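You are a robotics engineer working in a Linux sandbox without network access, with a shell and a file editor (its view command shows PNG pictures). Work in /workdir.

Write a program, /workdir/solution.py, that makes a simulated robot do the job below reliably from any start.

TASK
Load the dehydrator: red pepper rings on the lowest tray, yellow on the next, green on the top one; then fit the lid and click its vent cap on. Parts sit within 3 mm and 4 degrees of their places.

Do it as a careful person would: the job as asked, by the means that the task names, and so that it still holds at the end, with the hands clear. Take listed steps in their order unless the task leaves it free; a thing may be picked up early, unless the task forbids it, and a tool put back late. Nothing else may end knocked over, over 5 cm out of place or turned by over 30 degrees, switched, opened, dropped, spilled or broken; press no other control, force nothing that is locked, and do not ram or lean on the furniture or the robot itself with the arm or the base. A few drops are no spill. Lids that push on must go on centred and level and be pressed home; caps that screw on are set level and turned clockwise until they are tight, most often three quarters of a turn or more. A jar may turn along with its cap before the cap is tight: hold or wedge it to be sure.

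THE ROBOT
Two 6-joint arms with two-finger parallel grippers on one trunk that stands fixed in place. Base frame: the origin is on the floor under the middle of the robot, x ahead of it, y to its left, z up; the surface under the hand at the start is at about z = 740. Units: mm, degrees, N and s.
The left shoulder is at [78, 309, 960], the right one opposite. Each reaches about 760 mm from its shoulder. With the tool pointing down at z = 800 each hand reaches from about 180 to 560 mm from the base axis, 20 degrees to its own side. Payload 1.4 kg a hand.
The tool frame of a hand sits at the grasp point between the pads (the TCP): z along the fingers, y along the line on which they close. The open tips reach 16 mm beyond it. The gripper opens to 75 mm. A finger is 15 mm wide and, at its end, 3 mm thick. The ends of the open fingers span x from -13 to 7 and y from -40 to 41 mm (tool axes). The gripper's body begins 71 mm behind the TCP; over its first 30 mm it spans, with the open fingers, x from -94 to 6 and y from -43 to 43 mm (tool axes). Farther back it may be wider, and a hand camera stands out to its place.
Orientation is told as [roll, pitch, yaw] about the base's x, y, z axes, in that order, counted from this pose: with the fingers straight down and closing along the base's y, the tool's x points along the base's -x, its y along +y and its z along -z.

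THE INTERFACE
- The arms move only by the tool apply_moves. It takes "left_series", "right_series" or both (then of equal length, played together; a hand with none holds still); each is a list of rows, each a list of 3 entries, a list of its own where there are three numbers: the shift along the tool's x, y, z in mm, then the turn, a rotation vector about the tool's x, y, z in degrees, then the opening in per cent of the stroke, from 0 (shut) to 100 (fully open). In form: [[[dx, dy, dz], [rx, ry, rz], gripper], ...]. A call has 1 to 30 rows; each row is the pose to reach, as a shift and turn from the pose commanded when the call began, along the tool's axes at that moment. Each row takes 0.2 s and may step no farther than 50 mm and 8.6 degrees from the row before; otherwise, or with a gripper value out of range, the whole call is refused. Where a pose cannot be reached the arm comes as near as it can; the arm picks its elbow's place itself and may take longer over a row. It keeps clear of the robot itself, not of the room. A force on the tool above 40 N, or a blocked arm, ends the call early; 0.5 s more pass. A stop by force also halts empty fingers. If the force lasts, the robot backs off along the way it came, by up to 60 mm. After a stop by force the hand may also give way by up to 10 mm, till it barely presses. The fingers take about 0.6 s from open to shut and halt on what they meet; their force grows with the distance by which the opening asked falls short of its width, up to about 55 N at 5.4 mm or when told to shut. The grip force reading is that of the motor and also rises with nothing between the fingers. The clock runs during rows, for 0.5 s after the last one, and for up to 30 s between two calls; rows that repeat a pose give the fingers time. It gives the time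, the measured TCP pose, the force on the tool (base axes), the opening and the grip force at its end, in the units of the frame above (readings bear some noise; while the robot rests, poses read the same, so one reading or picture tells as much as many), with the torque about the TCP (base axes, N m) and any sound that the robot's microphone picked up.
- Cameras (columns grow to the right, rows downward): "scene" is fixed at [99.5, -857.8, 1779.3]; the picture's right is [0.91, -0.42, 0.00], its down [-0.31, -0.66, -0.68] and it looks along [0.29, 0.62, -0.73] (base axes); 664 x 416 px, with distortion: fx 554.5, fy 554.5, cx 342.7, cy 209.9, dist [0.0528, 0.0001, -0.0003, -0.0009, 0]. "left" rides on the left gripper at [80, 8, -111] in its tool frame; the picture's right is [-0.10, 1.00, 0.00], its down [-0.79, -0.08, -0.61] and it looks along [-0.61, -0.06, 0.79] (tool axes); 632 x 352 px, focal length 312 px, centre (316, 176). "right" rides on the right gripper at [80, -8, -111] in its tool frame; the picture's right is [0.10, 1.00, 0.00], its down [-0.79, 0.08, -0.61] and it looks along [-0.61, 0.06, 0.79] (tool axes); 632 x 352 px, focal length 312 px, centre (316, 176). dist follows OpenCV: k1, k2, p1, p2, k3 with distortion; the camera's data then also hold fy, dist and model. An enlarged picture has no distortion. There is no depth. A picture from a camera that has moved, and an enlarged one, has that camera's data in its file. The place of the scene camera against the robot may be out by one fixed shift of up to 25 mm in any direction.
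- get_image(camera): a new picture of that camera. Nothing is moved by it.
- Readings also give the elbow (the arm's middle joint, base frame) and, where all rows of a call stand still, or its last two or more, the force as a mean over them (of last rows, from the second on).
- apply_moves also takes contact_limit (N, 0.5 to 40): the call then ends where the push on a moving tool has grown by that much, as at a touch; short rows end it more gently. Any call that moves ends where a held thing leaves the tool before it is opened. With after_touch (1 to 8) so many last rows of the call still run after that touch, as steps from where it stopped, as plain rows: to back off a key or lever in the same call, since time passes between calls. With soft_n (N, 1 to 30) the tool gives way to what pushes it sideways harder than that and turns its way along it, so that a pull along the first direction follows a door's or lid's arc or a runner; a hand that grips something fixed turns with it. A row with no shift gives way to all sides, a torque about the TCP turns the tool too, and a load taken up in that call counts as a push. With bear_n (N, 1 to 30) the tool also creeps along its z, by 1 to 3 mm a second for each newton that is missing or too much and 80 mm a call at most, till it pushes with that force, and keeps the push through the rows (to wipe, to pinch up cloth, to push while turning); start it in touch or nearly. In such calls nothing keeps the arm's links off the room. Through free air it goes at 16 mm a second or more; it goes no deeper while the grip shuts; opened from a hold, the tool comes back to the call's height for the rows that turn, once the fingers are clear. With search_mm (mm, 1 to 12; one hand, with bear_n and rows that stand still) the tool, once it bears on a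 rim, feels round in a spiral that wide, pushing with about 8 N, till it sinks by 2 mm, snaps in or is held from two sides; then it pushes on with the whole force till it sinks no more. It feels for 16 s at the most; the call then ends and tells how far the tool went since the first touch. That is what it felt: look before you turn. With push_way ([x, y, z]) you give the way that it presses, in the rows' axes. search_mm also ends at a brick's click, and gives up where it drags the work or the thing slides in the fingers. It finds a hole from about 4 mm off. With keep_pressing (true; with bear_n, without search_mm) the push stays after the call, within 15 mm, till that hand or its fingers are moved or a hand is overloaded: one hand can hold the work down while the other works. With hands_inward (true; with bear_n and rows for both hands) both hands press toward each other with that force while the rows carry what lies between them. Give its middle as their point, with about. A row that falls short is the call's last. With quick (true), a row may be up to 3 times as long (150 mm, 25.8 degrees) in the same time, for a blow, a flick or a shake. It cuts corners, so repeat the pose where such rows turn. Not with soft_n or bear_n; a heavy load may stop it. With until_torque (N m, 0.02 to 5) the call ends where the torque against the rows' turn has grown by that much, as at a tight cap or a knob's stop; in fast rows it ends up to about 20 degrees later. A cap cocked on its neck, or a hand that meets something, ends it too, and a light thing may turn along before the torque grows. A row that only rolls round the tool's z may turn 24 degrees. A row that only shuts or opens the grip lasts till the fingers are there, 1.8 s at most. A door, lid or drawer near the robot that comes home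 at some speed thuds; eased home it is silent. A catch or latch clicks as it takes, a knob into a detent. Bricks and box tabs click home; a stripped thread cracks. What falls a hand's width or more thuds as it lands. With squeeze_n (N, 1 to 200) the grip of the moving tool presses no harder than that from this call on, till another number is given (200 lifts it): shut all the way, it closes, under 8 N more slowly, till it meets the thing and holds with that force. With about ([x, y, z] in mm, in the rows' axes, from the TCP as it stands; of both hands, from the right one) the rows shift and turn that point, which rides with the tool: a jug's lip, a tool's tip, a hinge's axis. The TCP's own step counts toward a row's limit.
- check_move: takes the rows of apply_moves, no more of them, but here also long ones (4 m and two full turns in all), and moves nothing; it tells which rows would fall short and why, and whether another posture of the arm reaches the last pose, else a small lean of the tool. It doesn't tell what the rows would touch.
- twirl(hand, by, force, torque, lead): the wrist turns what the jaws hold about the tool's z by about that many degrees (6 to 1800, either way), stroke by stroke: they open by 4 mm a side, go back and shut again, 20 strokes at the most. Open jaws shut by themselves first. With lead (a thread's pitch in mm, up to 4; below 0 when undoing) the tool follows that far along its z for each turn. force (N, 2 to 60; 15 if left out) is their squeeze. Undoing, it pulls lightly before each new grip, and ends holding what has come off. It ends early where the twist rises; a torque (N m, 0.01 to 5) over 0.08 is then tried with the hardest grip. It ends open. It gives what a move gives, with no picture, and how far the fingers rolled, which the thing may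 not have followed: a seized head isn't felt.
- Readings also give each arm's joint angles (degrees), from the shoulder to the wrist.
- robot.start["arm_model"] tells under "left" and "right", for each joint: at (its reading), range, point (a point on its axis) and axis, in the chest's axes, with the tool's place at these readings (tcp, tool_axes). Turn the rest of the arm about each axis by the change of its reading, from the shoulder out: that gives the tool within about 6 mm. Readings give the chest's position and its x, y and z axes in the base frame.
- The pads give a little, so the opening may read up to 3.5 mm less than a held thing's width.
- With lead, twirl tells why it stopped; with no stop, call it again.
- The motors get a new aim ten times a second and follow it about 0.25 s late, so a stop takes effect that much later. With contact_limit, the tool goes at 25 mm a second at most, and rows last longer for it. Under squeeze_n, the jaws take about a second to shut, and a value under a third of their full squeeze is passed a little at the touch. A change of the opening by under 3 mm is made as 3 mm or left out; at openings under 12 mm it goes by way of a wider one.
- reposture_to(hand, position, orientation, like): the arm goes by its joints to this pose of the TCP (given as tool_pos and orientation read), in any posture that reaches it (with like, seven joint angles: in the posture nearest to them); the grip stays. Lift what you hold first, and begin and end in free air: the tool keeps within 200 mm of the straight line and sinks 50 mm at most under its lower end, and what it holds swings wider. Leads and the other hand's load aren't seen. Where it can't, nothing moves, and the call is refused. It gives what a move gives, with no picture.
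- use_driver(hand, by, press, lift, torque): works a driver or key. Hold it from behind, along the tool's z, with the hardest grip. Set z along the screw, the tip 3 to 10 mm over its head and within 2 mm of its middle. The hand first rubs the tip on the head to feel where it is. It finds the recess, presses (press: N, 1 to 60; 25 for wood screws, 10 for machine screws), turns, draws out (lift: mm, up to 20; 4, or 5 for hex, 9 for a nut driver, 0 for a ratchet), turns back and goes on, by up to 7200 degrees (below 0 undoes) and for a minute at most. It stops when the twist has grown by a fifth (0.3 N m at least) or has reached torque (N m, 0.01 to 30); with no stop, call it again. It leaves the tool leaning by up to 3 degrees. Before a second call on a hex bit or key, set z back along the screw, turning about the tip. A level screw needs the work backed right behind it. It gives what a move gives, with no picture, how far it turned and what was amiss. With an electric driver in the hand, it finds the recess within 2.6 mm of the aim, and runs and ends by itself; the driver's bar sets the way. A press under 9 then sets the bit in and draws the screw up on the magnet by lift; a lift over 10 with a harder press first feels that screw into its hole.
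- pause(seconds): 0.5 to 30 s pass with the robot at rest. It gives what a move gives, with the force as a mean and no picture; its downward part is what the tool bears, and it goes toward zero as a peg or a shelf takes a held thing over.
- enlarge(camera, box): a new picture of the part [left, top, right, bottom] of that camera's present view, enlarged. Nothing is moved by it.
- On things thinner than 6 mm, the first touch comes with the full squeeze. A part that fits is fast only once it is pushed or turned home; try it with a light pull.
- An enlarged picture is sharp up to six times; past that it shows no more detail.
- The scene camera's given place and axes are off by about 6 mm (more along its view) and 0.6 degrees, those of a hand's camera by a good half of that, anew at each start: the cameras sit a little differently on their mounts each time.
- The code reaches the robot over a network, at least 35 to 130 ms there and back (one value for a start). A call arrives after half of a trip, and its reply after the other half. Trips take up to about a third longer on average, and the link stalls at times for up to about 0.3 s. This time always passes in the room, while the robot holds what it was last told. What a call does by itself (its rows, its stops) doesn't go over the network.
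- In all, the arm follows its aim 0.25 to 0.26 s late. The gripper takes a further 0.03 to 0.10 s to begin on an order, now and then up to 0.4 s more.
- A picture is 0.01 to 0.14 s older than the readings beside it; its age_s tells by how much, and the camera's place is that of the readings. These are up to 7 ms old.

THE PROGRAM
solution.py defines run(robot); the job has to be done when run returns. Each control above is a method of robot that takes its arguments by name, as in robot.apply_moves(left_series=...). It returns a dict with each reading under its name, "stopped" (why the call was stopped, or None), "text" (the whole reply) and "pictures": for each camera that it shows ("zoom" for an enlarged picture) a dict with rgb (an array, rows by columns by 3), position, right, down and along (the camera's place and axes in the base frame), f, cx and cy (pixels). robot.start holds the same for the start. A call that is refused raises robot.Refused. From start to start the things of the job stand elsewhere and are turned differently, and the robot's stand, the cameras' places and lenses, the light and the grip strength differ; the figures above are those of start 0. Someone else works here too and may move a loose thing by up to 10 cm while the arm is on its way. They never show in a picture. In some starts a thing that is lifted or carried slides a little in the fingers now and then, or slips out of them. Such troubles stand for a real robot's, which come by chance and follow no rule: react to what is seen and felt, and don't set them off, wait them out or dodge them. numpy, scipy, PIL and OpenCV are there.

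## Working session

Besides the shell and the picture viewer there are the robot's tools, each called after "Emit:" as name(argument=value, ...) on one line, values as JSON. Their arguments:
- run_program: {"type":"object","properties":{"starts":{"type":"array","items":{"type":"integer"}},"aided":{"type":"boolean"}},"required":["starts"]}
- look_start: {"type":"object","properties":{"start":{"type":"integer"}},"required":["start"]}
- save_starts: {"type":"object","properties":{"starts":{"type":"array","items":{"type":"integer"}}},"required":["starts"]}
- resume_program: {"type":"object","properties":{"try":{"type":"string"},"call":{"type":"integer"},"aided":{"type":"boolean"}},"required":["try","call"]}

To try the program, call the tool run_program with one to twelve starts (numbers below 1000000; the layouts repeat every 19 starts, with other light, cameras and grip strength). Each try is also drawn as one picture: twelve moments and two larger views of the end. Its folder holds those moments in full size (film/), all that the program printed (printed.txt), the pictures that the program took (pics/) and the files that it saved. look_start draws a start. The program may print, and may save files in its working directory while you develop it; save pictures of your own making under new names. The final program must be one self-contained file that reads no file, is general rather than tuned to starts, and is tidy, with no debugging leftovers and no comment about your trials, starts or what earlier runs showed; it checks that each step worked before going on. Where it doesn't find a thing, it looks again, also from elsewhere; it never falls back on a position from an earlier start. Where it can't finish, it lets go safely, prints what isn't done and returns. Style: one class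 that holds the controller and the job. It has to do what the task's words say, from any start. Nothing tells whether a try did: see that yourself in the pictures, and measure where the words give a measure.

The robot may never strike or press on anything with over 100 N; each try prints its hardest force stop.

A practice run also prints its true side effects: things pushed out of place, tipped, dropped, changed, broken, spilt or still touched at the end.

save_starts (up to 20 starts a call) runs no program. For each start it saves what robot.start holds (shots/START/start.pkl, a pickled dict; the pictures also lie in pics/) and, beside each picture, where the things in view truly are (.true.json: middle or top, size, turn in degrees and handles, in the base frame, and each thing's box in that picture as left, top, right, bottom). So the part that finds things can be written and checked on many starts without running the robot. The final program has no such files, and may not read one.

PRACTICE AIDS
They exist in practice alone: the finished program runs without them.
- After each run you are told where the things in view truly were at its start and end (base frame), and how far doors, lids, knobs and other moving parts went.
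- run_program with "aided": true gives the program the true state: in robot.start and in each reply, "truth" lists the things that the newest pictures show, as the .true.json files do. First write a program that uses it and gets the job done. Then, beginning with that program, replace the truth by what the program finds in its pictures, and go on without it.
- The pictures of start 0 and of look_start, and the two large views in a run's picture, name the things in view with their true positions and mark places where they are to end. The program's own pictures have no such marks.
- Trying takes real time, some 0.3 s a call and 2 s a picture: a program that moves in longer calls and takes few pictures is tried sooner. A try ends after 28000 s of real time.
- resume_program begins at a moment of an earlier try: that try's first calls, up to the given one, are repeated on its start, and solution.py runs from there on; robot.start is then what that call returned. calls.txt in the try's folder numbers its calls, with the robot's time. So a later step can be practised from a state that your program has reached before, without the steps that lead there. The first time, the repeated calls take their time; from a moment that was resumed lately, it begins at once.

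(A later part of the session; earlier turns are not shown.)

```bash
cd /workdir && cat src/c_see2.py src/d_move.py src/e_0plan.py
```

```text
    # ---------------------------------------------------------------- finding things

    def locate(self, view, thing, reach, spread=(30, 10 * DEG), turns=(0.0,)):
        """Fits the thing within reach (mm) of where it is thought to be, trying the given turns about its axis."""
        step = max(1.0, 0.9 * np.linalg.norm(thing.pos - view.pos) / view.arm.camera.f)
        line = np.arange(-(reach // step), reach // step + 1) * step
        grid = np.array([cell for cell in itertools.product(line, line, turns) if np.hypot(*cell[:2]) <= reach + step / 2])
        guess = self.best_pose(view, thing, grid * (1, 1, 0), np.outer(grid[:, 2], thing.rot[:, 2]))
        return self.fit(view, guess, (2.5, 1.5, 1.2, 1), thing, spread)

    def spots(self, view, image, centre, half, inside, outside, least):
        """Places where the image is higher between the radii inside than in nearly all parts of the band outside."""
        step = inside[1] / 12
        plan, seen, cells = self.plan_view(view, image, centre, half + outside[1], step)
        line = np.arange(-int(outside[1] / step), int(outside[1] / step) + 1) * step
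        ray = line[None] + 1j * line[:, None]

        def means(band):
            for sector in range(6):
                kernel = (abs(ray) >= band[0]) & (abs(ray) <= band[1]) & (np.angle(ray) // (60 * DEG) % 6 == sector)
                total, share = (cv2.filter2D(part.astype('f4'), -1, kernel / kernel.sum()) for part in (plan * seen, seen))
                yield np.where(share > 0.3, total / np.maximum(share, 0.3), np.nan)

        within, around = np.sort(list(means(inside)), axis=0), -np.sort(-np.array(list(means(outside))), axis=0)
        score = np.nan_to_num(within[:5].mean(0) - around[1:5].mean(0)) * (self.gap(cells, centre) < half)
        return [cells[row, column] for row, column, value in self.peaks(score, 14, 1.5 * inside[1] / step) if value > least]

    def circle_votes(self, view, kind, centre, half, least):
        """Places at the height of centre where the picture has the edges of this kind of thing."""
        step, outline = 1.5, self.outlines[kind][self.outlines[kind][:, 6:].any(1)]
        levels, score = np.unique(outline[:, 2]), 0
        for z in levels:
            points = outline[outline[:, 2] == z]
            image = np.log(view.grey + 15) if points[:, 6].any() else view.tones[..., 1] / 100
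            plan, seen, cells = self.plan_view(view, image, centre + z * UP, half + 100, step)
            edge = np.array([cv2.Sobel(plan, -1, *order) for order in ((1, 0), (0, 1))]) * cv2.erode(seen.astype('u1'), np.ones((3, 3)))
            edge /= np.hypot(*edge) + 0.5
            for axis in (0, 1):
                kernel = np.zeros((141, 141), 'f4')
                np.add.at(kernel, tuple(70 + np.round(points[:, 1::-1] / step).astype(int).T), points[:, 3 + axis] * points[:, 6:].sum(1))
                score += cv2.filter2D(edge[axis], -1, kernel / len(points) / len(levels), borderType=cv2.BORDER_CONSTANT)
        score *= self.gap(cells, centre) < half
        return [np.r_[cells[row, column, :2], centre[2]] for row, column, value in self.peaks(score, 4, 100 / step) if value > least]

    @staticmethod
    def tints(rgb):
        """How much colours look like a pepper, like something grey and like the cutting board (0 to 1)."""
        red, green, blue = np.moveaxis(np.log(rgb + 6), -1, 0)
        pepper = np.max([(red - green - 0.55) / 0.4, (green - blue - 0.65) / 0.5, (green - np.maximum(red, blue)) / 0.12], 0)
        grey = np.exp(-(np.maximum(red - blue, 0) / 0.3) ** 2)
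        return Record(pepper=np.clip(pepper, 0, 1), grey=grey, board=np.clip((2 * green - red - blue) / 0.12, 0, 1))

    def ring_colour(self, view, ring):
        """The colour of a fitted ring; None if too little of its wall fits and looks like pepper."""
        outer, inner = self.outlines[ring.kind][:144, :3].reshape(2, -1, 3)
        pixels = self.project(view, ring.pos + (outer + inner) / 2 @ ring.rot.T)
        colours = self.sample(view.rgb, pixels)[self.sample(view.free, pixels) > 0.99]
        if len(colours) < 15 or ring.match + (self.tints(colours).pepper > 0.4).mean() < 1:
            return None
        colours = np.maximum(colours + 1 - colours[:, 2:] / 2, 1)
        return COLOURS[np.searchsorted((0.45, 1.0), np.median(colours[:, 1] / colours[:, 0]))]

    def find_ring(self, view, middle):
        """The ring whose wall is seen about that point; it may lean on the board's edge or on something else."""
        found, turns = [], np.arange(-45, 45, 10) * DEG
        near = np.linalg.norm(middle - view.pos) < 300
        for lean in [0 * UP, *self.turn(2, np.arange(6) * 60 * DEG)[:, 0] * 17 * DEG]:
            ring = Record(kind='red', pos=middle + 8 * self.matrix(lean)[:, 2], rot=self.matrix(lean))
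            found.append(self.locate(view, ring, 7, (8, 8 * DEG) if near else (1, DEG), turns))
            if found[0].match > 0.75 or not near:
                break
        return max(found, key=lambda ring: ring.match - 0.2 * self.lean(ring.rot))

    def is_print(self, view, tints, middle):
        """A ring with white all around it that lies in no tray is one of the card's drawings."""
        pixels = self.project(view, middle + 0.42 * self.outlines['base'][:120, :3])
        around = self.sample(tints.grey, pixels)[self.sample(view.free, pixels) > 0.99]
        return (around > 0.6).sum() > 0.6 * len(around) and all(
            self.gap(thing.pos, middle) > 95 for thing in self.things if thing.kind in ('base', 'tray', 'lid'))

    def turn_to_spokes(self, view, tray):
        """Gives a tray the turn of its 36 spokes."""
        angle = np.arange(360) * DEG
        points = np.vstack([np.c_[radius * np.cos(angle), radius * np.sin(angle), np.full(360, -GRID_DEPTH), angle] for radius in (53, 64, 74)])
        points = self.in_sight(view, tray, points)
        pixels = self.project(view, tray.pos + points[:, :3] @ tray.rot.T)
        seen = self.sample(view.free, pixels) > 0.99
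        light = np.log(self.sample(view.grey, pixels)[seen] + 10)
        tray.rot = tray.rot @ self.turn(2, np.angle((light - light.mean()) @ np.exp(36j * points[seen, 3])) / 36)

    def front_of_base(self, views):
        """The heading of the dark label on the base's wall."""
        angle, total, count = np.arange(720) * DEG / 2, 0, 1e-6
        ring = RADIUS['base'] * np.c_[np.cos(angle), np.sin(angle), 0 * angle]
        for view, middle in views:
            label, wall = (self.project(view, middle + ring + np.array(depths)[:, None, None] * UP) for depths in LABEL_DEPTHS)
            eye = view.pos - middle - ring
            facing = np.maximum((eye * ring).sum(1) / np.linalg.norm(eye, axis=1) / RADIUS['base'] - 0.25, 0)
            weight = facing * (self.sample(view.free, np.vstack([label, wall])).min(0) > 0.99)
            dark = 1 - self.sample(view.grey, label).mean(0) / (self.sample(view.grey, wall).mean(0) + 1)
            total, count = total + weight * (np.clip(dark / 0.4, 0, 1) - 0.5), count + weight
        box = abs(self.wrap(angle[:, None] - angle)) < LABEL_HALF_ANGLE
        return angle[(box @ (total / (count + 0.02))).argmax()]

    def on_floor(self, view, point, height):
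        """The point moved along the line of sight to that height over the table or board, unless it is on the stack."""
        if point[2] - height > BOARD_Z + 20:
            return point
        return point + (point - view.pos) * (self.floor(point) + height - point[2]) / (point[2] - view.pos[2])

    def discover(self, view, centre, half, kinds):
        """All things of these kinds that the picture shows within half of centre, a point of the floor."""
        found, tints = [], self.tints(view.rgb)
        if set(kinds) & set(COLOURS):
            for middle in self.spots(view, tints.pepper, centre + 9 * UP, half, (18, 28), (37, 44), 0.25):
                if not self.is_print(view, tints, middle):
                    ring = self.find_ring(view, self.on_floor(view, middle, 8))
                    ring.kind = self.ring_colour(view, ring)
                    found.append(ring)
        if 'cap' in kinds:
            for middle in self.spots(view, tints.grey, centre + 12 * UP, half, (0, 18), (32, 40), 0.3):
                cap = Record(kind='cap', pos=self.on_floor(view, middle, 13) + 5 * UP, rot=np.eye(3))
                found.append(self.locate(view, cap, 8, (3, 2 * DEG), np.arange(0, 45, 5) * DEG))
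        for kind in {'tray', 'lid'} & set(kinds):
            for top in self.circle_votes(view, kind, centre + HEIGHT[kind] * UP, half, LEAST_VOTES[kind]):
                part = self.locate(view, Record(kind=kind, pos=self.on_floor(view, top, HEIGHT[kind]), rot=np.eye(3)), 12, (8, 3 * DEG))
                tray = part if kind == 'tray' else self.locate(view, Record(kind='tray', pos=part.pos + HUB_DEPTH * UP, rot=np.eye(3)), 5, (8, 3 * DEG))
                found.append(tray if tray.match > 0.5 else part)
        return [thing for thing in found if thing.kind in kinds and thing.match > LEAST_MATCH[thing.kind] and thing.shown > 0.5]

    # ---------------------------------------------------------------- moving the soft arms

    def read(self, reply):
        for arm in self.arms:
            if arm.name + '_tool_pos' in reply:
                rot = Rotation.from_euler('xyz', reply[arm.name + '_orientation'], degrees=True).as_matrix() @ DOWN
                arm.q = self.inverse(arm, reply[arm.name + '_tool_pos'] + arm.shift, rot)
                arm.opening = reply[arm.name + '_opening']
        self.snapped |= 'snap' in str(reply.get('heard'))

    @staticmethod
    def stretch(q):
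        """How far the arm reaches out, as a share of its usual reach."""
        return (SHOULDER_OUT + UPPER_ARM * np.sin(q[1]) + FOREARM * np.sin(q[1] + q[2])) / 400

    def bias(self, errors, q):
        """By how much the joints truly stand off their readings."""
        return errors[:6] + (0, errors[12] * (self.stretch(q) - 1), 0, errors[13] * np.sin(q[1:4].sum()), errors[14] * np.sin(q[4]), 0)

    def angles(self, arm):
        return arm.q + self.bias(arm.errors, arm.q) - BACKLASH * arm.slack

    def pose(self, arm):
        return self.forward(arm, self.angles(arm))

    @staticmethod
    def reachable(arm, q):
        """Whether true joint angles leave the commands room to lead them."""
        reading, room = q - arm.errors[:6], np.array([2, 3, 7, 3, 2, 3]) * DEG
        return ((reading > JOINT_LOW + room) & (reading < JOINT_HIGH - room)).all(-1)

    def relax(self, arm):
        """Makes the present place the commanded one, which is unknown after a call that ended early."""
        pos, rot = self.forward(arm, arm.q)
        arm.command = arm.q
        orientation = Rotation.from_matrix(rot @ DOWN).as_euler('xyz', degrees=True)
        self.read(self.robot.reposture_to(hand=arm.name, position=(pos - arm.shift).tolist(), orientation=orientation.tolist()))

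    def send(self, arm, commands, **options):
        """Plays commanded joint angles as rows; tells whether all of them ran."""
        commands = np.clip(commands, JOINT_LOW, JOINT_HIGH)
        while len(commands):
            (pos, rot), (to_pos, to_rot) = self.forward(arm, arm.command), self.forward(arm, commands[:30])
            turns = self.vector(rot.T @ to_rot) / DEG
            count = np.cumprod(np.linalg.norm(turns, axis=1) < 90).sum()
            rows = [[shift.tolist(), turn.tolist(), 100 * arm.grip / STROKE]
                    for shift, turn in zip((to_pos - pos) @ rot, turns[:count])]
            reply = self.robot.apply_moves(**{arm.name + '_series': rows}, **options)
            self.read(reply)
            arm.command, commands = commands[count - 1], commands[count:]
            if reply['stopped'] or 'as far as the arm can' in reply['text']:
                self.relax(arm)
                return False
        return True

    def rows_between(self, arm, start, end, pace=1.0):
        pos, rot = self.forward(arm, np.linspace(start, end, 9))
        longest = np.linalg.norm(np.diff(pos, axis=0), axis=1).max()
        widest = np.linalg.norm(self.vector(np.swapaxes(rot[:-1], 1, 2) @ rot[1:]), axis=1).max()
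        count = int(np.ceil(8 * max(longest / 45, widest / (7 * DEG), 1e-3) / pace))
        return list(np.linspace(start, end, count + 1)[1:])

    def load(self, q):
        """Factors on the friction bands: the shoulder's grows as the arm reaches out."""
        return np.array([1, self.stretch(q), 1, 1, 1, 1])

    def follow(self, arm, path, pace=1.0, learning=0.4):
        """Moves through true joint angles and tells whether the arm got through.

        Each command leads its joint by what friction holds it back. The last bit is crept, so that the
        joints' play ends on a known side, and then the commands return to the middle of the friction band."""
        reading, command, slack, commands = arm.q, arm.command, arm.slack, []
        for goal in path:
            goal = goal - self.bias(arm.errors, goal - arm.errors[:6])
            change = goal - (reading - BACKLASH * slack)
            way = np.sign(change) * (abs(change) > 0.04 * DEG)
            trail = np.select([way > 0, way < 0], arm.band, arm.band.mean(0))
            start, start_slack, slack = reading, slack, np.where(way != 0, way, slack)
            reading = np.where(way != 0, goal + BACKLASH * way, reading)
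            taut, end = start - 0.8 * trail * self.load(start), reading - trail * self.load(reading)
            short = end - np.clip(end - taut, -CREEP, CREEP)
            commands += self.rows_between(arm, command, taut) + self.rows_between(arm, taut, short, pace)
            command = short
        parked = reading - arm.band.mean(0) * self.load(reading)
        done = self.send(arm, commands + [*np.linspace(short, end, 4), end, end] + self.rows_between(arm, end, parked))
        arm.slack = np.clip(start_slack + (arm.q - start) / BACKLASH, -1, 1)
        if done and reading[2] > 22 * DEG:
            change = learning * np.clip(arm.q - reading, -0.7 * DEG, 0.7 * DEG) / self.load(reading) * [way > 0, way < 0]
            arm.band = np.clip(arm.band + change, FRICTION_BAND - 0.8 * DEG, FRICTION_BAND + 0.8 * DEG)
        return done

    def settle(self, arm, pos, rot, weights, about=0 * UP, tries=5):
        """Corrects the tool's pose, by those joints that promise most, till its miss is under 1.

        The miss is the shift of the tool's point `about` and the turn, times the six weights.
        Returns the number of moves that this took."""
        for moves_made in range(tries):
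            q = self.angles(arm)
            at, axes = self.forward(arm, q + np.vstack([np.zeros(6), 1e-4 * np.eye(6)]))
            misses = np.c_[pos - at + (rot - axes) @ about, self.vector(rot @ np.swapaxes(axes, 1, 2))] * weights
            miss, moves = misses[0], (misses[0] - misses[1:]).T / 1e-4
            least, best = miss @ miss, None
            if least < 1:
                return moves_made
            for chosen in itertools.product((0, 1), repeat=6):
                part = moves * chosen
                step = np.linalg.solve(part.T @ part + 100 * np.eye(6), part.T @ miss)
                expected = ((miss - part @ step) ** 2).sum() + ((part * JERK) ** 2).sum()
                if expected < least and abs(step).max() > 0.04 * DEG:
                    least, best = expected, step
            if best is None or not self.follow(arm, [q + best], pace=0.3, learning=0.7):
                return moves_made
        return tries

    def move_to(self, arm, pos, rot, **options):
        return self.follow(arm, [self.inverse(arm, pos, rot, LEAST_BEND - 5 * DEG)], pace=0.35, **options)

    def rise(self, arm, height=HOVER):
        pos, rot = self.pose(arm)
        return self.move_to(arm, pos + height * UP, rot)

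    def set_grip(self, arm, opening, **options):
        arm.grip = float(np.clip(opening, 0, STROKE))
        self.send(arm, [arm.command] * 3, **options)

    # ---------------------------------------------------------------- keeping clear

    @staticmethod
    def hand_balls(arm, opening):
        """Balls (x, y, z, radius) in the tool's frame that cover the hand, with room for its errors."""
        balls = [(88, arm.axis[1] / 38, -124, 21), (60, 0, -120, 21), (30, 0, -110, 22), (-44, 0, -130, 40), (-60, 0, -175, 48)]
        balls += itertools.product(np.linspace(-98, 0, 6), np.linspace(-40, 40, 5), [-78], [17])
        for z in (16, 11, 5, -2, -10, -20, -32, -44, -56):
            back, thick = (np.interp(-z, (-16, 10, 35, 68), sizes) for sizes in ((-6, -22, -48, -94), (3, 6, 15, 25)))
            widths = np.outer((-1, 1), (opening / 2, opening / 2 + thick)).ravel()
            balls += itertools.product(np.linspace(back, 6, 2 + int((6 - back) / 12)), widths, [z], [(16 - z) / 14])
        return np.array(balls, float)

    @staticmethod
    def held_balls(held):
        angle = np.linspace(0, 2 * np.pi, 36, endpoint=False)
        edge = np.c_[np.cos(angle), np.sin(angle), 0 * angle] * RADIUS[held.kind] - HEIGHT[held.kind] * UP
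        return np.c_[held.pos + edge @ held.rot.T, 0 * angle]

    def clearance(self, pos, rot, balls, skip=()):
        """For each tool pose, the least distance of the balls from the table, the robot's platform and the things."""
        points = pos[:, None] + balls[:, :3] @ np.swapaxes(rot, 1, 2)
        least = np.minimum(points[..., 2] - TABLE_Z, np.maximum(points[..., 0] - PLATFORM_X, points[..., 2] - PLATFORM_Z) - 10)
        low, high = points.min((0, 1)) - 80, points.max((0, 1)) + 80
        for thing in self.things:
            if any(thing is other for other in skip) or self.gap(np.clip(thing.pos, low, high), thing.pos) > RADIUS[thing.kind]:
                continue
            local = (points - thing.pos) @ thing.rot
            radius = np.hypot(local[..., 0], local[..., 1])
            for inner, outer, top in SOLIDS.get(thing.kind, [(0, RADIUS[thing.kind], 0)]):
                aside, above = np.maximum(inner - radius, radius - outer), local[..., 2] - top
                least = np.minimum(least, np.where((aside > 0) & (above > 0), np.hypot(aside, above), np.maximum(aside, above)))
        if self.board is not None:
            edges = self.board - np.roll(self.board, 1, axis=0)
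            outward = edges[:, ::-1] * (1, -1) / np.linalg.norm(edges, axis=1, keepdims=True)
            aside = (points[..., :2] @ outward.T - (self.board * outward).sum(1)).max(-1)
            least = np.minimum(least, np.where(balls[:, 3] > 10, np.maximum(aside, points[..., 2] - BOARD_Z), np.inf))
        if self.stack:
            least = np.minimum(least, self.card_distance(points))
        return (least - balls[:, 3]).min(1)

    def card_distance(self, points):
        """The instruction card leans back behind the base."""
        before = 0.92 * (self.card_foot - points[..., 0]) + 0.39 * (points[..., 2] - TABLE_Z)
        return np.maximum(before, abs(points[..., 1] - self.base.pos[1]) - CARD_HALF_WIDTH)

    def raised(self, arm, q, height):
        """The pose lifted to at least that height, and drawn in if the reach requires it."""
        pos, rot = self.forward(arm, q)
        return self.inverse(arm, np.r_[pos[:2], max(pos[2], height)], rot, LEAST_BEND)

    def travel(self, arm, goal):
        """Goes to true joint angles over everything on the way, no higher than it must."""
        start, balls = self.angles(arm), self.hand_balls(arm, max(arm.grip, arm.opening))
        if arm.held:
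            balls = np.vstack([balls, self.held_balls(arm.held)])
        pos, rot = self.forward(arm, np.array([start, goal]))
        wanted, best = min(22, self.clearance(pos, rot, balls).min() - 4), None
        for height in np.arange(pos[:, 2].min(), 1060, 15):
            lifted = [self.raised(arm, q, height) for q in (start, goal)]
            room = self.clearance(*self.forward(arm, np.linspace(*lifted, 40)), balls)
            score = min(room.min() - wanted, 0) + min(room[8:-8].min() - 22, 0) / 4
            if best is None or score > best[0] + 1:
                best = score, lifted
            if score == 0:
                break
        path = [q for q, end in zip(best[1], (start, goal)) if abs(q - end).max() > 0.3 * DEG]
        return self.follow(arm, path + [goal], pace=0.7 if arm.held else 1.0)

    def viewpoint(self, arm, target, distance, turn=0, tilt=0, side=0):
        """Safe joint angles for a picture of the target, as near as may be to the view asked for (in degrees)."""
        more, farther = np.array(list(itertools.product(np.arange(-32, 52, 4), (0, -40, 40, -80, 80, 140, 200)))).T
        rot = self.tool_axes(self.heading(target - arm.axis) + turn * DEG, (tilt + more) * DEG) @ self.turn(0, side * DEG)
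        sight = arm.camera.axes @ (0, -0.233, 0.972)
        pos = target - np.einsum('nij,nj->ni', rot, arm.camera.mount + np.outer(distance + farther, sight))
        q = self.inverse(arm, pos, rot)
        good = self.reachable(arm, q) & (pos[:, 2] > 860) & (pos[:, 0] > 185)
        good &= self.clearance(pos, rot, self.hand_balls(arm, STROKE)) > 35
        return q[np.argmin(np.where(good, abs(more) + abs(farther) / 8, np.inf))] if good.any() else None

    def park(self, arm):
        side = np.sign(arm.axis[1])
        self.travel(arm, self.inverse(arm, arm.axis + (260, 150 * side, 960), self.tool_axes(0.5 * side, 0.0)))

    def use(self, arm):
        """Gets the other arm out of the way if it isn't."""
        other = self.right if arm is self.left else self.left
        if abs(self.pose(other)[0][1]) < 400:
            self.park(other)

    def look_at(self, arm, target, distance, *angles):
        q = self.viewpoint(arm, target, distance, *angles)
        if q is None:
            return None
        self.use(arm)
        self.travel(arm, q)
        return self.look(arm)
```

```bash
cd /workdir && cat src/e_cal.py src/e_cal2.py src/f_track.py src/g_grip.py
```

```text
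    # ---------------------------------------------------------------- calibration

    def find_fingertips(self, views):
        """Pixels of the open fingers' front corners, from pictures with different backgrounds."""
        view, tips = views[0], []
        brightest = np.sort([v.grey for v in views], axis=0)[-2:].mean(0)
        for side, part in zip((-1, 1), self.gripper_parts(STROKE, 0.0)[1::3]):
            tip = self.project(view, view.tcp + view.tool @ (FINGERTIP * (1, side, 1)))
            shape = np.ones((4 * 37, 4 * 41), 'f4')
            corners = self.project(view, view.tcp + part @ view.tool.T) - tip + (20.5, 12.5)
            cv2.fillConvexPoly(shape, cv2.convexHull(np.round(4 * corners - 0.5).astype('i4')), 0)
            left, top = np.round(tip - (60, 52)).astype(int)
            region = brightest[top:top + 117, left:left + 121]
            region = np.minimum(region, np.percentile(region, 3) + 60)
            score = cv2.matchTemplate(cv2.resize(region, None, fx=4, fy=4), shape, cv2.TM_CCOEFF_NORMED)
            row, column, best = next(self.peaks(score, 1, 1))
            if best < 0.8:
                return None
            tips.append((left + 20 + column / 4, top + 12 + row / 4))
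        return np.array(tips)

    def adjust(self, arm):
        """Fits the arm's errors to its sights of the base and of its fingertips; returns the worst miss.

        The right arm is also shifted so that it sees the base where the left one does."""
        def misses(errors):
            views = [self.place_camera(view, errors) for view in arm.sights]
            places = np.array([view.pos + view.rot @ view.target for view in views])
            middle = np.r_[places[:, :2].mean(0), TABLE_Z + HEIGHT['base']]
            leans = np.array([view.rot[:2] @ view.normal for view in views])
            tips = views[0].tcp + (FINGERTIP * [(1, -1, 1), (1, 1, 1)]) @ views[0].tool.T
            tips = np.zeros(4) if arm.tips is None else (self.project(views[0], tips) - arm.tips).ravel()
            shift = arm.shift + (self.base.pos - middle) * (arm is self.right)
            return np.r_[(places - middle).ravel(), leans.ravel() / (0.2 * DEG), tips / 0.4, errors / ERROR_SPREAD, shift / 5]

        result = least_squares(misses, arm.errors, x_scale=ERROR_SPREAD)
        shift = 5 * result.fun[-3:] * (1, 1, 0)
        arm.errors, arm.axis, arm.shift = result.x, arm.axis - arm.shift + shift, shift
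        for view in arm.sights:
            self.place_camera(view)
        return abs(result.fun[:3 * len(arm.sights)]).max()

    def search_base(self):
        for patch in sorted(PATCHES[:9], key=lambda patch: self.gap(patch, self.left.axis + (420, 0, 0))):
            view = self.look_at(self.left, patch + 50 * UP, 380)
            base = view and self.find_base(view, patch + 50 * UP, 220)
            if base:
                return base
        raise Trouble('the base was not found')

    def calibrate(self, arm):
        """Looks at the base from many sides to learn where the hand and its camera truly are."""
        views, target = [], self.base.pos
        for aim in CALIBRATION_VIEWS[arm.name]:
            view = self.look_at(arm, target, *aim)
            base = view and self.find_base(view, target, 150)
            if base:
                view.target, view.normal = (base.pos - view.pos) @ view.rot, base.rot[:, 2] @ view.rot
                views.append(view)
        if len(views) < 5:
            return False
        rim = self.outlines['base'][:120, :3] * 0.985
        colour = np.vstack([self.sample(view.rgb, self.project(view, view.pos + view.rot @ view.target + rim)) for view in views])
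        colour = colour[(colour.max(1) < 245) & (colour.min(1) > 60)].mean(0)
        arm.white = (arm.white * colour.mean() / colour).astype('f4')
        arm.sights, arm.tips = views, self.find_fingertips(views)
        worst = self.adjust(arm)
        if arm is self.left:
            self.base.pos, self.base.rot = np.mean([view.pos + view.rot @ view.target for view in views], 0), np.eye(3)
        return worst < 6

    # ---------------------------------------------------------------- keeping track of things

    def inside_board(self, point):
        """How far inside the cutting board's outline the point is (below 0: outside)."""
        return -1e3 if self.board is None else cv2.pointPolygonTest(self.board, (float(point[0]), float(point[1])), True)

    def inside_table(self, point):
        return min(*(point[:2] - self.table[0]), *(self.table[1] - point[:2]))

    def floor(self, point):
        return BOARD_Z if self.inside_board(point) > 0 else TABLE_Z

    def floor_map(self, views, images, centre, half):
        """A plan of what the images show on a level, each place taken from the nearest views."""
        total = count = 0
        for view, image in zip(views, images):
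            plan, seen, cells = self.plan_view(self.hiding(view, self.stack), image, centre, half, 4)
            weight = seen * (400 / np.linalg.norm(cells - view.pos, axis=2)) ** 6
            total, count = total + weight * plan, count + weight
        return total / (count + 1e-6), cells

    def map_table(self, views):
        """Finds the board, which is the largest patch of light wood, the table's edges and the card's foot."""
        tints = [self.tints(view.rgb) for view in views]
        light, cells = self.floor_map(views, [tint.board * (1 - tint.pepper) for tint in tints], np.array([450, 0, BOARD_Z]), 450)
        _, patches, sizes, _ = cv2.connectedComponentsWithStats(cv2.morphologyEx((light > 0.5).astype('u1'), cv2.MORPH_OPEN, np.ones((5, 5))))
        if len(sizes) > 1 and sizes[1:, 4].max() > 1000:
            self.board = cv2.boxPoints(cv2.minAreaRect(cells[patches == 1 + sizes[1:, 4].argmax(), :2].astype('f4')))
        wood, cells = self.floor_map(views, [1 - tint.grey for tint in tints], np.r_[self.base.pos[:2], TABLE_Z], 700)
        xs, ys, wood = cells[0, :, 0], cells[:, 0, 1], wood > 0.55
        self.table = np.array([line[share > 0.35 * share.max()][[0, -1]] for line, share in ((xs, wood.mean(0)), (ys, wood.mean(1)))]).T
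        covered = (wood[abs(ys - self.base.pos[1]) < 112].mean(0) < 0.4) & (xs > self.base.pos[0] + 150)
        self.card_foot = xs[covered.argmax()] - 5

    def hiding(self, view, things):
        """A copy of the view in which what these things cover counts as not in sight."""
        free, circle = view.free.copy(), self.turn(2, np.arange(0, 360, 12) * DEG)[:, :, 0]
        for thing in things:
            edges = np.vstack([(RADIUS[thing.kind] + 1) * circle - depth * UP for depth in (0, HEIGHT[thing.kind])])
            corners = np.clip(self.project(view, thing.pos + edges @ thing.rot.T), -9999, 9999)
            cv2.fillConvexPoly(free, cv2.convexHull(corners.astype('i4')), 0)
        return Record(**{**vars(view), 'free': free})

    def loose(self, *kinds):
        return [thing for thing in self.things if thing.kind in kinds and not thing.placed]

    def forget(self, thing):
        self.things = [other for other in self.things if other is not thing]

    def note(self, view, centre, half, kinds=LOOSE, nearest_wins=False):
        """Brings the list of loose things up to date with a picture; returns those that it shows."""
        shown = []
        for found in self.discover(self.hiding(view, self.stack), np.r_[centre[:2], (TABLE_Z + BOARD_Z) / 2], half, kinds):
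            found.placed, found.range = False, np.linalg.norm(found.pos - view.pos) ** 2 / (view.pos - found.pos)[2] / found.shown
            alike = COLOURS if found.kind in COLOURS else ('tray', 'lid') if found.kind != 'cap' else ('cap',)
            known = min(self.loose(*alike), key=lambda thing: self.gap(thing.pos, found.pos), default=None)
            if known is None or self.gap(known.pos, found.pos) > 1.4 * RADIUS[found.kind]:
                known = found
                self.things.append(found)
            elif found.kind == 'lid' != known.kind or nearest_wins and found.range > known.range:
                continue
            vars(known).update(vars(found))
            shown.append(known)
        return shown

    def nearer_arm(self, point):
        return self.left if point[1] > 100 else self.right

    def survey(self):
        """Looks over the whole table for the board and the loose things."""
        views = [self.look_at(self.nearer_arm(patch), patch, 360) for patch in PATCHES[::-1]]
        self.map_table([view for view in views if view])
        for view, patch in zip(views, PATCHES[::-1]):
            if view:
                self.note(view, patch, 250, nearest_wins=True)
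        for kind in LOOSE:
            self.search(kind, COUNT[kind], self.base.pos)

    def search(self, kind, count, near):
        """Looks from ever new sides, nearest places first, till so many loose things of the kind are known."""
        patches = sorted(PATCHES, key=lambda patch: self.gap(patch, near))
        for turn, patch in itertools.product((30, -30), patches):
            if len(self.loose(kind)) >= count:
                break
            view = self.look_at(self.nearer_arm(patch), patch, 330, turn)
            if view:
                self.note(view, patch, 250)
        return len(self.loose(kind)) >= count

    def inspect(self, arm, thing):
        """Looks closely at a loose thing and its neighbours; forgets it if it is seen to be no longer there."""
        missed = False
        for turn, distance in ((0, 150), (25, 260)):
            view = self.look_at(arm, thing.pos, distance + 2 * RADIUS[thing.kind], turn)
            if view and any(thing is other for other in self.note(view, thing.pos, 140)):
                return True
            missed |= bool(view)
        if missed:
            self.forget(thing)
        return not missed

    # ---------------------------------------------------------------- choosing grips

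    def grips(self, kind):
        """Tool poses in a thing's own frame, by heading and tilt."""
        heading, tilt = np.meshgrid(np.arange(0, 2 * np.pi - 0.01, GRIPS[kind].step), TILTS, indexing='ij')
        back = -9 * np.sin(tilt)
        height = -GRIPS[kind].depth + 16 * np.cos(tilt) + 6 * abs(np.sin(tilt))
        return np.stack([back * np.cos(heading), back * np.sin(heading), height], -1), self.tool_axes(heading, tilt)

    def pose_costs(self, arm, pos, rot, opening, skip, least_room=1.5):
        """How awkward tool poses are, for the arm and among the things; infinite where they are impossible."""
        q = self.inverse(arm, pos, rot)
        cost = (0.015 * abs(q[..., 5]) + 0.03 * abs(q[..., 4]) + 0.1 * np.maximum(40 * DEG - q[..., 2], 0)) / DEG
        cost += (np.arccos(np.clip(-rot[..., 2, 2], -1, 1)) / (25 * DEG)) ** 2
        good = self.reachable(arm, q) & (q[..., 2] > LEAST_BEND) & self.reachable(arm, self.inverse(arm, pos + 15 * UP, rot))
        if good.any():
            room = self.clearance(pos[good] + 4 * UP, rot[good], self.hand_balls(arm, opening), skip)
            cost[good] += np.where(room > least_room, 0.6 * np.maximum(7 - room, 0), np.inf)
        return np.where(good, cost, np.inf)

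    def grip_costs(self, arm, thing, at=None):
        """The cost of each grip for taking the thing, or for setting it down at a pose."""
        (pos, rot), pose = self.grips(thing.kind), at or thing
        opening = WIDTH[thing.kind] + 10 if at else GRIPS[thing.kind].opening
        skip = [thing] if at or RADIUS[thing.kind] < 50 else []
        cost = self.pose_costs(arm, pose.pos + pos @ pose.rot.T, pose.rot @ rot, opening, skip)
        if thing.kind in COLOURS:
            cost += np.resize([0, 1.2, 1.6, 1.2, 1.6, 1.2], len(cost))[:, None]
        return cost

    def best_grip(self, arm, thing, target=None):
        """The cheapest grip that also lets the hand set the thing down at the target, as (cost, pos, rot)."""
        cost = self.grip_costs(arm, thing)
        if target:
            alike = round(SYMMETRY[thing.kind] / GRIPS[thing.kind].step)
            placing = self.grip_costs(arm, thing, target) + np.where(abs(TILTS) > GRIPS[thing.kind].most_tilt + DEG, np.inf, 0)
            cost += np.resize(placing.reshape(-1, alike, len(TILTS)).min(0), cost.shape)
        best = np.unravel_index(cost.argmin(), cost.shape)
        pos, rot = self.grips(thing.kind)
        return Record(cost=cost[best], pos=pos[best], rot=rot[best])

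    def handiest(self, arm, target):
        """The target, turned as the held thing's shape allows and the arm likes best; None if it is out of reach."""
        turned = target.rot @ self.turn(2, np.arange(0, 2 * np.pi - 0.01, SYMMETRY[target.kind]))
        rot = turned @ arm.held.rot.T
        cost = self.pose_costs(arm, target.pos - rot @ arm.held.pos, rot, arm.opening + 4, [], -2.0)
        return Record(kind=target.kind, pos=target.pos, rot=turned[cost.argmin()]) if cost.min() < np.inf else None

    def free_spots(self, kind, near, ignore=None):
        """Flat and clear places on the table that the left arm reaches well, the best first."""
        radius, spots = RADIUS[kind], []
        others = [other for other in self.things if other is not ignore]
        for spot in np.array(list(itertools.product(range(260, 540, 15), range(-210, 720, 15))), float):
            room = min(self.gap(spot, other.pos) - RADIUS[other.kind] - radius - 50 * (other is self.base) for other in others)
            inside, reach = self.inside_board(spot), self.gap(spot, self.left.axis)
            flat = not -radius - 28 < inside < 22 + radius / 5 and self.inside_table(spot) > 40 + radius / 3
            if room > 12 and flat and 300 < reach < 560 and spot[0] > PLATFORM_X + 45 + radius:
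                cost = abs(reach - 430) / 60 + self.gap(spot, near) / 200 + max(40 - room, 0) / 10 + max(330 - spot[0], 0) / 30
                spots.append((cost, np.r_[spot, self.floor(spot) + HEIGHT[kind]]))
        return [Record(kind=kind, pos=spot, rot=self.turn(2, self.heading(spot - self.left.axis)))
                for _, spot in sorted(spots, key=lambda spot: spot[0])]

    def cost_there(self, arm, thing, there):
        """The cost of taking the thing if it lay at another pose."""
        things, self.things = self.things, [there if other is thing else other for other in self.things]
        cost, self.things = self.best_grip(arm, there).cost, things
        return cost

    def plan_relay(self, arm, thing):
        """A grip, and a spot on the table from which the left arm takes the thing with ease."""
        taking, (pos, rot), tried, plans = self.grip_costs(arm, thing), self.grips(thing.kind), [], []
        for there in self.free_spots(thing.kind, thing.pos, thing) if taking.min() < np.inf else ():
            if self.gap(there.pos, arm.axis) > 620 or any(self.gap(there.pos, other) < 40 for other in tried):
                continue
            tried.append(there.pos)
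            cost = taking + self.grip_costs(arm, thing, there).min(0)
            best = np.unravel_index(cost.argmin(), cost.shape)
            total = cost[best] + self.cost_there(self.left, thing, there)
            if total < np.inf:
                plans.append(Record(arm=arm, cost=total, pos=pos[best], rot=rot[best], target=there))
            if len(tried) > 25 or len(plans) > 3:
                break
        return min(plans, key=lambda plan: plan.cost, default=None)

    def can_slide(self, thing, shift):
        """Whether the thing can slide so far without meeting another, the board's edge or the card."""
        way = thing.pos + np.linspace(0.2, 1, 9)[:, None] * shift
        room = min(self.gap(way, other.pos).min() - RADIUS[other.kind] for other in self.things if other is not thing)
        if self.floor(thing.pos) == TABLE_Z:
            room = min(room, *(-self.inside_board(point) for point in way))
        before_card = way[-1, 0] < max(thing.pos[0], self.card_foot - RADIUS[thing.kind] - 10)
        return room > RADIUS[thing.kind] + 8 and before_card and self.inside_table(way[-1]) > 50

    def plan_drag(self, arm, thing):
        """A stroke of one fingertip that draws the thing to where a hand can take it."""
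        (out, depth), plans = DRAGS[thing.kind], []
        finger, turn, tilt = np.array(list(itertools.product((0, -1, 1), np.arange(-45, 46, 7.5) * DEG, TILTS[TILTS >= 0]))).T
        rot = self.tool_axes(self.heading(thing.pos - arm.axis) + turn, tilt)
        tip = np.einsum('nij,nj->ni', rot, np.c_[0 * finger, finger * (FINGERTIP[1] + 1.5), 0 * finger + FINGERTIP[2]])
        tip -= np.outer(FINGERTIP[0] * np.sin(tilt) - depth, UP)
        for way in self.turn(2, np.arange(60, 301, 15) * DEG)[:, :, 0]:
            start = out * way - tip
            for length in (50, 80, 120, 160):
                if not self.can_slide(thing, length * way):
                    break
                there = Record(kind=thing.kind, pos=thing.pos + length * way, rot=thing.rot)
                cost = np.full(len(finger), min(self.cost_there(other, thing, there) for other in self.arms) + length / 40)
                for opening, share in itertools.product((0, STROKE), (0, 0.5, 1)):
                    chosen = (cost < np.inf) & ((finger != 0) == (opening > 0))
                    skip = [thing] if share or thing.kind in COLOURS else []
                    if chosen.any():
                        at = thing.pos + start[chosen] + share * length * way
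                        cost[chosen] += self.pose_costs(arm, at, rot[chosen], opening, skip) / 3 + (opening > 0)
                best = cost.argmin()
                if cost[best] < np.inf:
                    plans.append(Record(arm=arm, cost=cost[best], start=start[best], rot=rot[best], shift=length * way,
                                        opening=STROKE * abs(finger[best])))
        return min(plans, key=lambda plan: plan.cost, default=None)
```

```bash
cd /workdir && cat src/h_stack.py src/i_hand.py
```

```text
    # ---------------------------------------------------------------- the dehydrator

    def refit(self, view, thing, reach=6, spread=(4, 4 * DEG), turns=(0.0,)):
        """Corrects the pose of a thing from the picture; tells whether it is there."""
        found = self.locate(view, thing, reach, spread, turns)
        if found.match < 0.85 * LEAST_MATCH[thing.kind] or found.shown < 0.15:
            return False
        if thing.kind in COLOURS and self.ring_colour(view, found) is None:
            return False
        thing.pos, thing.rot, thing.match = found.pos, found.rot, found.match
        if thing.kind == 'tray':
            self.turn_to_spokes(view, thing)
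        return True

    def is_on_top(self, thing):
        top = self.stack[-1]
        return thing is not top and self.gap(thing.pos, top.pos) < 100 and thing.pos[2] > top.pos[2] - 22

    def shift_stack(self, shift):
        for thing in [thing for thing in self.things if thing.placed or self.is_on_top(thing)]:
            thing.pos = thing.pos + shift

    def refit_stack(self, view):
        """Moves the idea of the dehydrator to where this picture shows its top; returns that shift.

        The lid's edge alone, with its tube hidden by the cap, tells neither its height nor its lean."""
        top = Record(**vars(self.stack[-1]))
        covers = [thing for thing in self.things if self.is_on_top(thing)] + ([self.carried(view.arm)] if view.arm.held else [])
        spread = (0.1, 0.03 * DEG) if top.kind == 'lid' and covers else (4, 4 * DEG)
        if not self.refit(self.hiding(view, covers), top, 6, spread):
            return None
        shift = top.pos - self.stack[-1].pos
        self.shift_stack(shift)
        return shift

    def turn_base(self):
        """Finds the base's turn by its label: first with both hands, then with the left one facing it."""
        def sight(arm, front, aside):
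            label = self.base.pos + self.turn(2, front) @ (RADIUS['base'] - 25, 0, -20)
            turn = np.clip(self.wrap(front + np.pi - self.heading(label - arm.axis)) / DEG, -60, 60)
            view, top = self.look_at(arm, label, 260, turn + aside, 30), Record(**vars(self.stack[-1]))
            if view:
                self.refit(view, top)
            return view and (view, self.base.pos + top.pos - self.stack[-1].pos)

        sights = [sight(arm, self.heading(arm.axis - self.base.pos), 0) for arm in self.arms[::-1]]
        front = self.front_of_base(filter(None, sights))
        sights = [sight(self.left, front, aside) for aside in (-15, 15)]
        closer = self.front_of_base(filter(None, sights))
        self.base.rot = self.turn(2, closer if abs(self.wrap(closer - front)) < 6 * DEG else front)

    def overview(self, distance=250, turn=0):
        return self.look_at(self.left, self.stack[-1].pos - (12, 0, 10), distance, turn, -4)

    def find_stack(self):
        """Looks at the dehydrator from above, and follows it if it was moved; returns the picture."""
        for distance, turn in ((250, 0), (360, 0), (360, 30)):
            top, view = self.stack[-1], self.overview(distance, turn)
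            if view and self.refit_stack(view) is not None:
                return view
            for middle in self.circle_votes(view, top.kind, top.pos, 130, 0.2) if view else ():
                moved = Record(kind=top.kind, pos=middle, rot=top.rot)
                if self.refit(view, moved) and abs(moved.pos[2] - top.pos[2]) < 8:
                    self.shift_stack(moved.pos - top.pos)
                    self.turn_base()
                    return self.find_stack()
        raise Trouble('the dehydrator was not found again')

    def place_on_top(self, kind):
        return Record(kind=kind, pos=self.stack[-1].pos + RISE[kind] * UP, rot=self.base.rot)

    def check_part(self, kind):
        """Looks whether a tray, the lid or the cap has come to lie on the stack, and adds it if it sits in its place."""
        place, part = self.place_on_top(kind), next(filter(self.is_on_top, self.loose(kind)), None)
        if part is None and sum(thing.kind == kind for thing in self.things) < COUNT[kind]:
            under = place.pos - HEIGHT[kind] * UP - (PLATE_DEPTH / 3 if kind == 'cap' else -3) * UP
            view = self.overview(320)
            part = next(filter(self.is_on_top, self.discover(view, under, 90, [kind]) if view else []), None)
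            if part:
                part.placed, part.range = False, 0.0
                self.things.append(part)
        if part is None:
            self.find_stack()
            return False
        view = self.overview(290)
        if not (view and self.refit(self.look(self.left, part.pos, 40) if kind == 'cap' else view, part)):
            self.forget(part)
        elif self.is_seated(part, place) and (self.snapped or kind != 'cap'):
            self.shift_stack((part.pos - place.pos) * (1, 1, 0))
            part.pos, part.rot, part.placed = self.place_on_top(kind).pos, self.level(part.rot), True
            self.stack.append(part)
        return part.placed

    def is_seated(self, part, place):
        most_lean = 4 * DEG if part.kind == 'cap' else 1.2 * DEG
        return self.gap(part.pos, place.pos) < 8 and abs(part.pos[2] - place.pos[2]) < 2.6 and self.lean(part.rot) < most_lean

    def ring_places(self, colour):
        middle = self.stack[-1].pos + (HEIGHT[colour] - GRID_DEPTH) * UP
        spokes = (self.base.rot @ self.turn(2, np.arange(45, 360, 90) * DEG))[:, :, 0]
        return [Record(kind=colour, pos=middle + RING_PLACE * spoke, rot=self.base.rot) for spoke in spokes]

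    def offset(self, ring, place):
        """How far a ring is off its place, as a share of what the job allows."""
        turn = self.wrap(self.heading((place.rot.T @ ring.rot)[:, 0]), SYMMETRY[ring.kind])
        return max(self.gap(ring.pos, place.pos) / MOST_SHIFT, abs(turn) / MOST_TURN)

    def in_place(self, ring, place):
        """Measures a ring and the top tray from close by, and tells whether the ring lies well enough."""
        view = self.look_at(self.left, ring.pos, 190, 0, -12)
        shift = view and self.refit_stack(view)
        if shift is None:
            return False
        place.pos = place.pos + shift
        ring.pos, ring.rot = np.r_[ring.pos[:2], place.pos[2]], self.level(ring.rot)
        seen = self.refit(self.look(self.left, ring.pos, 34), ring, 3, (0.02, 0.02 * DEG), np.arange(-6, 7, 3) * DEG)
        return seen and self.offset(ring, place) < (0.8 if ring.placed else 0.6)

    def check_rings(self, colour):
        """Looks which rings lie on the top tray, and returns the places that still lack theirs."""
        view = self.find_stack()
        known = [thing for thing in self.things if thing.kind in COLOURS and self.is_on_top(thing)]
        rings = [ring for ring in known if self.refit(view, ring, 4, (0.2, 0.5 * DEG), np.arange(-8, 9, 4) * DEG) and ring.match > 0.5]
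        for ring in self.discover(view, self.stack[-1].pos - GRID_DEPTH * UP, 90, COLOURS):
            if self.is_on_top(ring) and all(self.gap(ring.pos, other.pos) > 20 for other in rings):
                rings.append(Record(**vars(ring), placed=False, range=0.0))
        self.things = [thing for thing in self.things if not any(thing is ring for ring in known)] + rings
        for ring in rings:
            place = min(self.ring_places(colour), key=lambda place: self.gap(place.pos, ring.pos))
            if not ring.placed or self.offset(ring, place) > 1.2 or len(rings) == COUNT[colour]:
                ring.placed = ring.kind == colour and self.offset(ring, place) < 2.5 and self.in_place(ring, place)
        return [place for place in self.ring_places(colour) if not any(ring.placed and self.gap(ring.pos, place.pos) < 9 for ring in rings)]

    # ---------------------------------------------------------------- taking and putting

    def has_hold(self, arm):
        return abs(arm.opening - WIDTH[arm.held.kind]) < 9

    def carried(self, arm):
        pos, rot = self.pose(arm)
        return Record(kind=arm.held.kind, pos=pos + rot @ arm.held.pos, rot=rot @ arm.held.rot)

    def hold(self, arm, thing):
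        pos, rot = self.pose(arm)
        arm.held = Record(kind=thing.kind, pos=(thing.pos - pos) @ rot, rot=rot.T @ thing.rot)

    def refit_held(self, arm, view):
        """Measures how the thing sits in the fingers, in which it may have slid or swung; tells whether it is there."""
        if not self.has_hold(arm):
            return False
        thing, small = self.carried(arm), RADIUS[arm.held.kind] < 50
        turns = np.arange(-15, 16, 5) * DEG if small else (0.0,)
        fits = [thing] if self.refit(view, thing, 6, (5, 6 * DEG), turns) else []
        if not fits or thing.match < 0.58:
            slides = np.array(list(itertools.product(np.arange(-10, 11, 1.5), [0], np.arange(-3, 12, 1.5), range(-36, 37, 6 if small else 2))))
            slid = self.best_pose(view, self.carried(arm), slides[:, :3] @ view.tool.T, np.outer(slides[:, 3] * DEG, view.tool[:, 1]))
            fits += [slid] if self.refit(view, slid, 3, (5, 6 * DEG), turns) else []
        if fits:
            self.hold(arm, max(fits, key=lambda fit: fit.match))
        return bool(fits)

    def take(self, arm, thing, grip):
        """Grips a thing and lifts it; tells whether the hand has it."""
        def above(height):
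            return thing.pos + thing.rot @ grip.pos + height * UP, thing.rot @ grip.rot

        rule = GRIPS[thing.kind]
        self.use(arm)
        arm.grip = rule.opening
        self.travel(arm, self.inverse(arm, *above(HOVER), LEAST_BEND))
        for height in (15, 0):
            if not self.refit(self.look(arm), thing) or not self.move_to(arm, *above(height)):
                self.rise(arm)
                return False
        self.settle(arm, *above(0), (0.4, 0.4, 0.7, 15, 15, 15), tries=4)
        self.set_grip(arm, 0, squeeze_n=rule.squeeze)
        self.hold(arm, thing)
        self.forget(thing)
        self.rise(arm)
        if self.refit_held(arm, self.look(arm)):
            return True
        self.set_aside(arm)
        return False

    def tool_for(self, arm, target, height):
        """The tool pose that holds the thing so high over the target."""
        rot = target.rot @ arm.held.rot.T
        return target.pos + height * UP - rot @ arm.held.pos, rot

    def let_go(self, arm):
        """Opens the fingers and draws them off upward; the thing is loose again."""
        thing, arm.held = self.carried(arm), None
        thing.placed, thing.range = False, 0.0
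        self.set_grip(arm, arm.opening + 12)
        self.things.append(thing)
        self.rise(arm)
        return thing

    def carry_to(self, arm, target):
        """Brings the held thing over the target; tells whether it is still held."""
        self.travel(arm, self.inverse(arm, *self.tool_for(arm, target, HOVER), LEAST_BEND))
        return self.refit_held(arm, self.look(arm))

    def set_down(self, arm, spot):
        """Sets the held thing on a spot of the table; tells whether it got there."""
        spot = self.handiest(arm, spot)
        if spot is None:
            return False
        self.carry_to(arm, spot)
        if self.has_hold(arm):
            self.move_to(arm, *self.tool_for(arm, spot, 8))
            self.move_to(arm, *self.tool_for(arm, spot, -2), learning=0)
        if self.has_hold(arm):
            self.let_go(arm)
        return arm.held is None

    def set_aside(self, arm):
        """Empties the hand: sets down what it holds on a free spot, or looks for what it has lost."""
        kind, here = arm.held.kind, self.pose(arm)[0]
        for spot in self.free_spots(kind, here):
            if not self.has_hold(arm) or self.set_down(arm, spot):
                break
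        if arm.held and self.has_hold(arm):
            raise Trouble(f'there is no room to set down the {kind}')
        if arm.held:
            arm.held, here = None, np.r_[self.pose(arm)[0][:2], BOARD_Z]
            self.set_grip(arm, STROKE)
            view = self.look_at(arm, here, 360)
            if view:
                self.note(view, here, 250)

    def guide(self, arm, target, height):
        """Brings a ring or the cap to that height over its place by pictures of both; tells whether it got there."""
        weights = (1.5, 1.5, 0.4, 40, 40, 30) if target.kind == 'cap' else (1, 1, 0.5, 8, 8, 55)
        for more in (9, 0, 0, 0, 0):
            shift = self.refit_stack(self.look(arm))
            if shift is None or not self.refit_held(arm, self.look(arm, self.carried(arm).pos, 34)):
                return False
            target.pos = target.pos + shift
            pose = self.tool_for(arm, target, height + more)
            if self.pose(arm)[0][2] > pose[0][2] + 5:
                self.move_to(arm, *pose)
            elif not self.settle(arm, *pose, weights, arm.held.pos, 3) and not more:
                break
        return self.has_hold(arm)

    def click_on(self, arm, target):
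        """Slides the cap over the lid's tube and presses it down, harder each time, till it is heard to snap."""
        for _ in range(4):
            if not self.guide(arm, target, ENGAGE['cap'] + 4):
                return False
            self.move_to(arm, *self.tool_for(arm, target, 5), learning=0)
            if not self.refit_held(arm, self.look(arm, self.carried(arm).pos, 34)):
                return False
            if self.carried(arm).pos[2] - target.pos[2] < ENGAGE['cap'] - 3.5:
                self.move_to(arm, *self.tool_for(arm, target, 0), learning=0)
                for force in PRESS_FORCES:
                    if not self.snapped:
                        self.read(self.robot.apply_moves(**{arm.name + '_series': [[[0, 0, 0], [0, 0, 0], 0]] * 10},
                                                         bear_n=force, push_way=(-UP @ self.pose(arm)[1]).tolist()))
                self.relax(arm)
            if self.snapped:
                return True
            self.move_to(arm, *self.tool_for(arm, target, ENGAGE['cap'] + 12), learning=0)
        return False

    def seat(self, arm, target):
        """Lowers a tray or the lid till its foot drops into the rim, trying the likeliest places in turn.

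        Where it stays on the rim, it leans toward the right place."""
        places = np.array([(x, y, 0) for x in np.arange(-8, 8.1, 0.5) for y in np.arange(-8, 8.1, 0.5)])
        odds = -0.5 * (places ** 2).sum(1) / 2.2 ** 2
        for _ in range(12):
            there = Record(pos=target.pos + places[odds.argmax()], rot=target.rot)
            pose = self.tool_for(arm, there, ENGAGE[target.kind] + 3.5)
            self.move_to(arm, *pose)
            self.settle(arm, *pose, (1.5, 1.5, 0.4, 70, 70, 20), arm.held.pos)
            tried = self.carried(arm).pos - target.pos
            self.move_to(arm, *self.tool_for(arm, there, -2), learning=0)
            if not self.refit_held(arm, self.look(arm)):
                return False
            thing = self.carried(arm)
            if self.is_seated(thing, target):
                return True
            odds += np.tanh((places - tried)[:, :2] @ thing.rot[:2, 2] / (2 * DEG)) - 3 * np.exp(-(self.gap(places, tried) / 1.6) ** 2)
            self.rise(arm, 8)
        return False

    def drag(self, thing, plan):
        """Draws a thing over the table with one fingertip."""
        arm, press = plan.arm, 6 * (thing.kind == 'lid') * UP
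        self.use(arm)
        arm.grip = plan.opening
        self.travel(arm, self.inverse(arm, thing.pos + plan.start + HOVER * UP, plan.rot, LEAST_BEND))
        if not self.refit(self.look(arm), thing):
            return
        start = thing.pos + plan.start
        self.move_to(arm, start + 12 * UP, plan.rot)
        self.move_to(arm, start - press, plan.rot, learning=0)
        way = np.linspace(start, start + plan.shift * (1 + 12 / np.linalg.norm(plan.shift)), 6)[1:] - press
        self.follow(arm, list(self.inverse(arm, way, plan.rot, LEAST_BEND - 5 * DEG)), pace=0.2, learning=0)
        thing.pos = thing.pos + plan.shift
        self.move_to(arm, way[-1] - 5 * plan.shift / np.linalg.norm(plan.shift) + HOVER * UP, plan.rot, learning=0)
```

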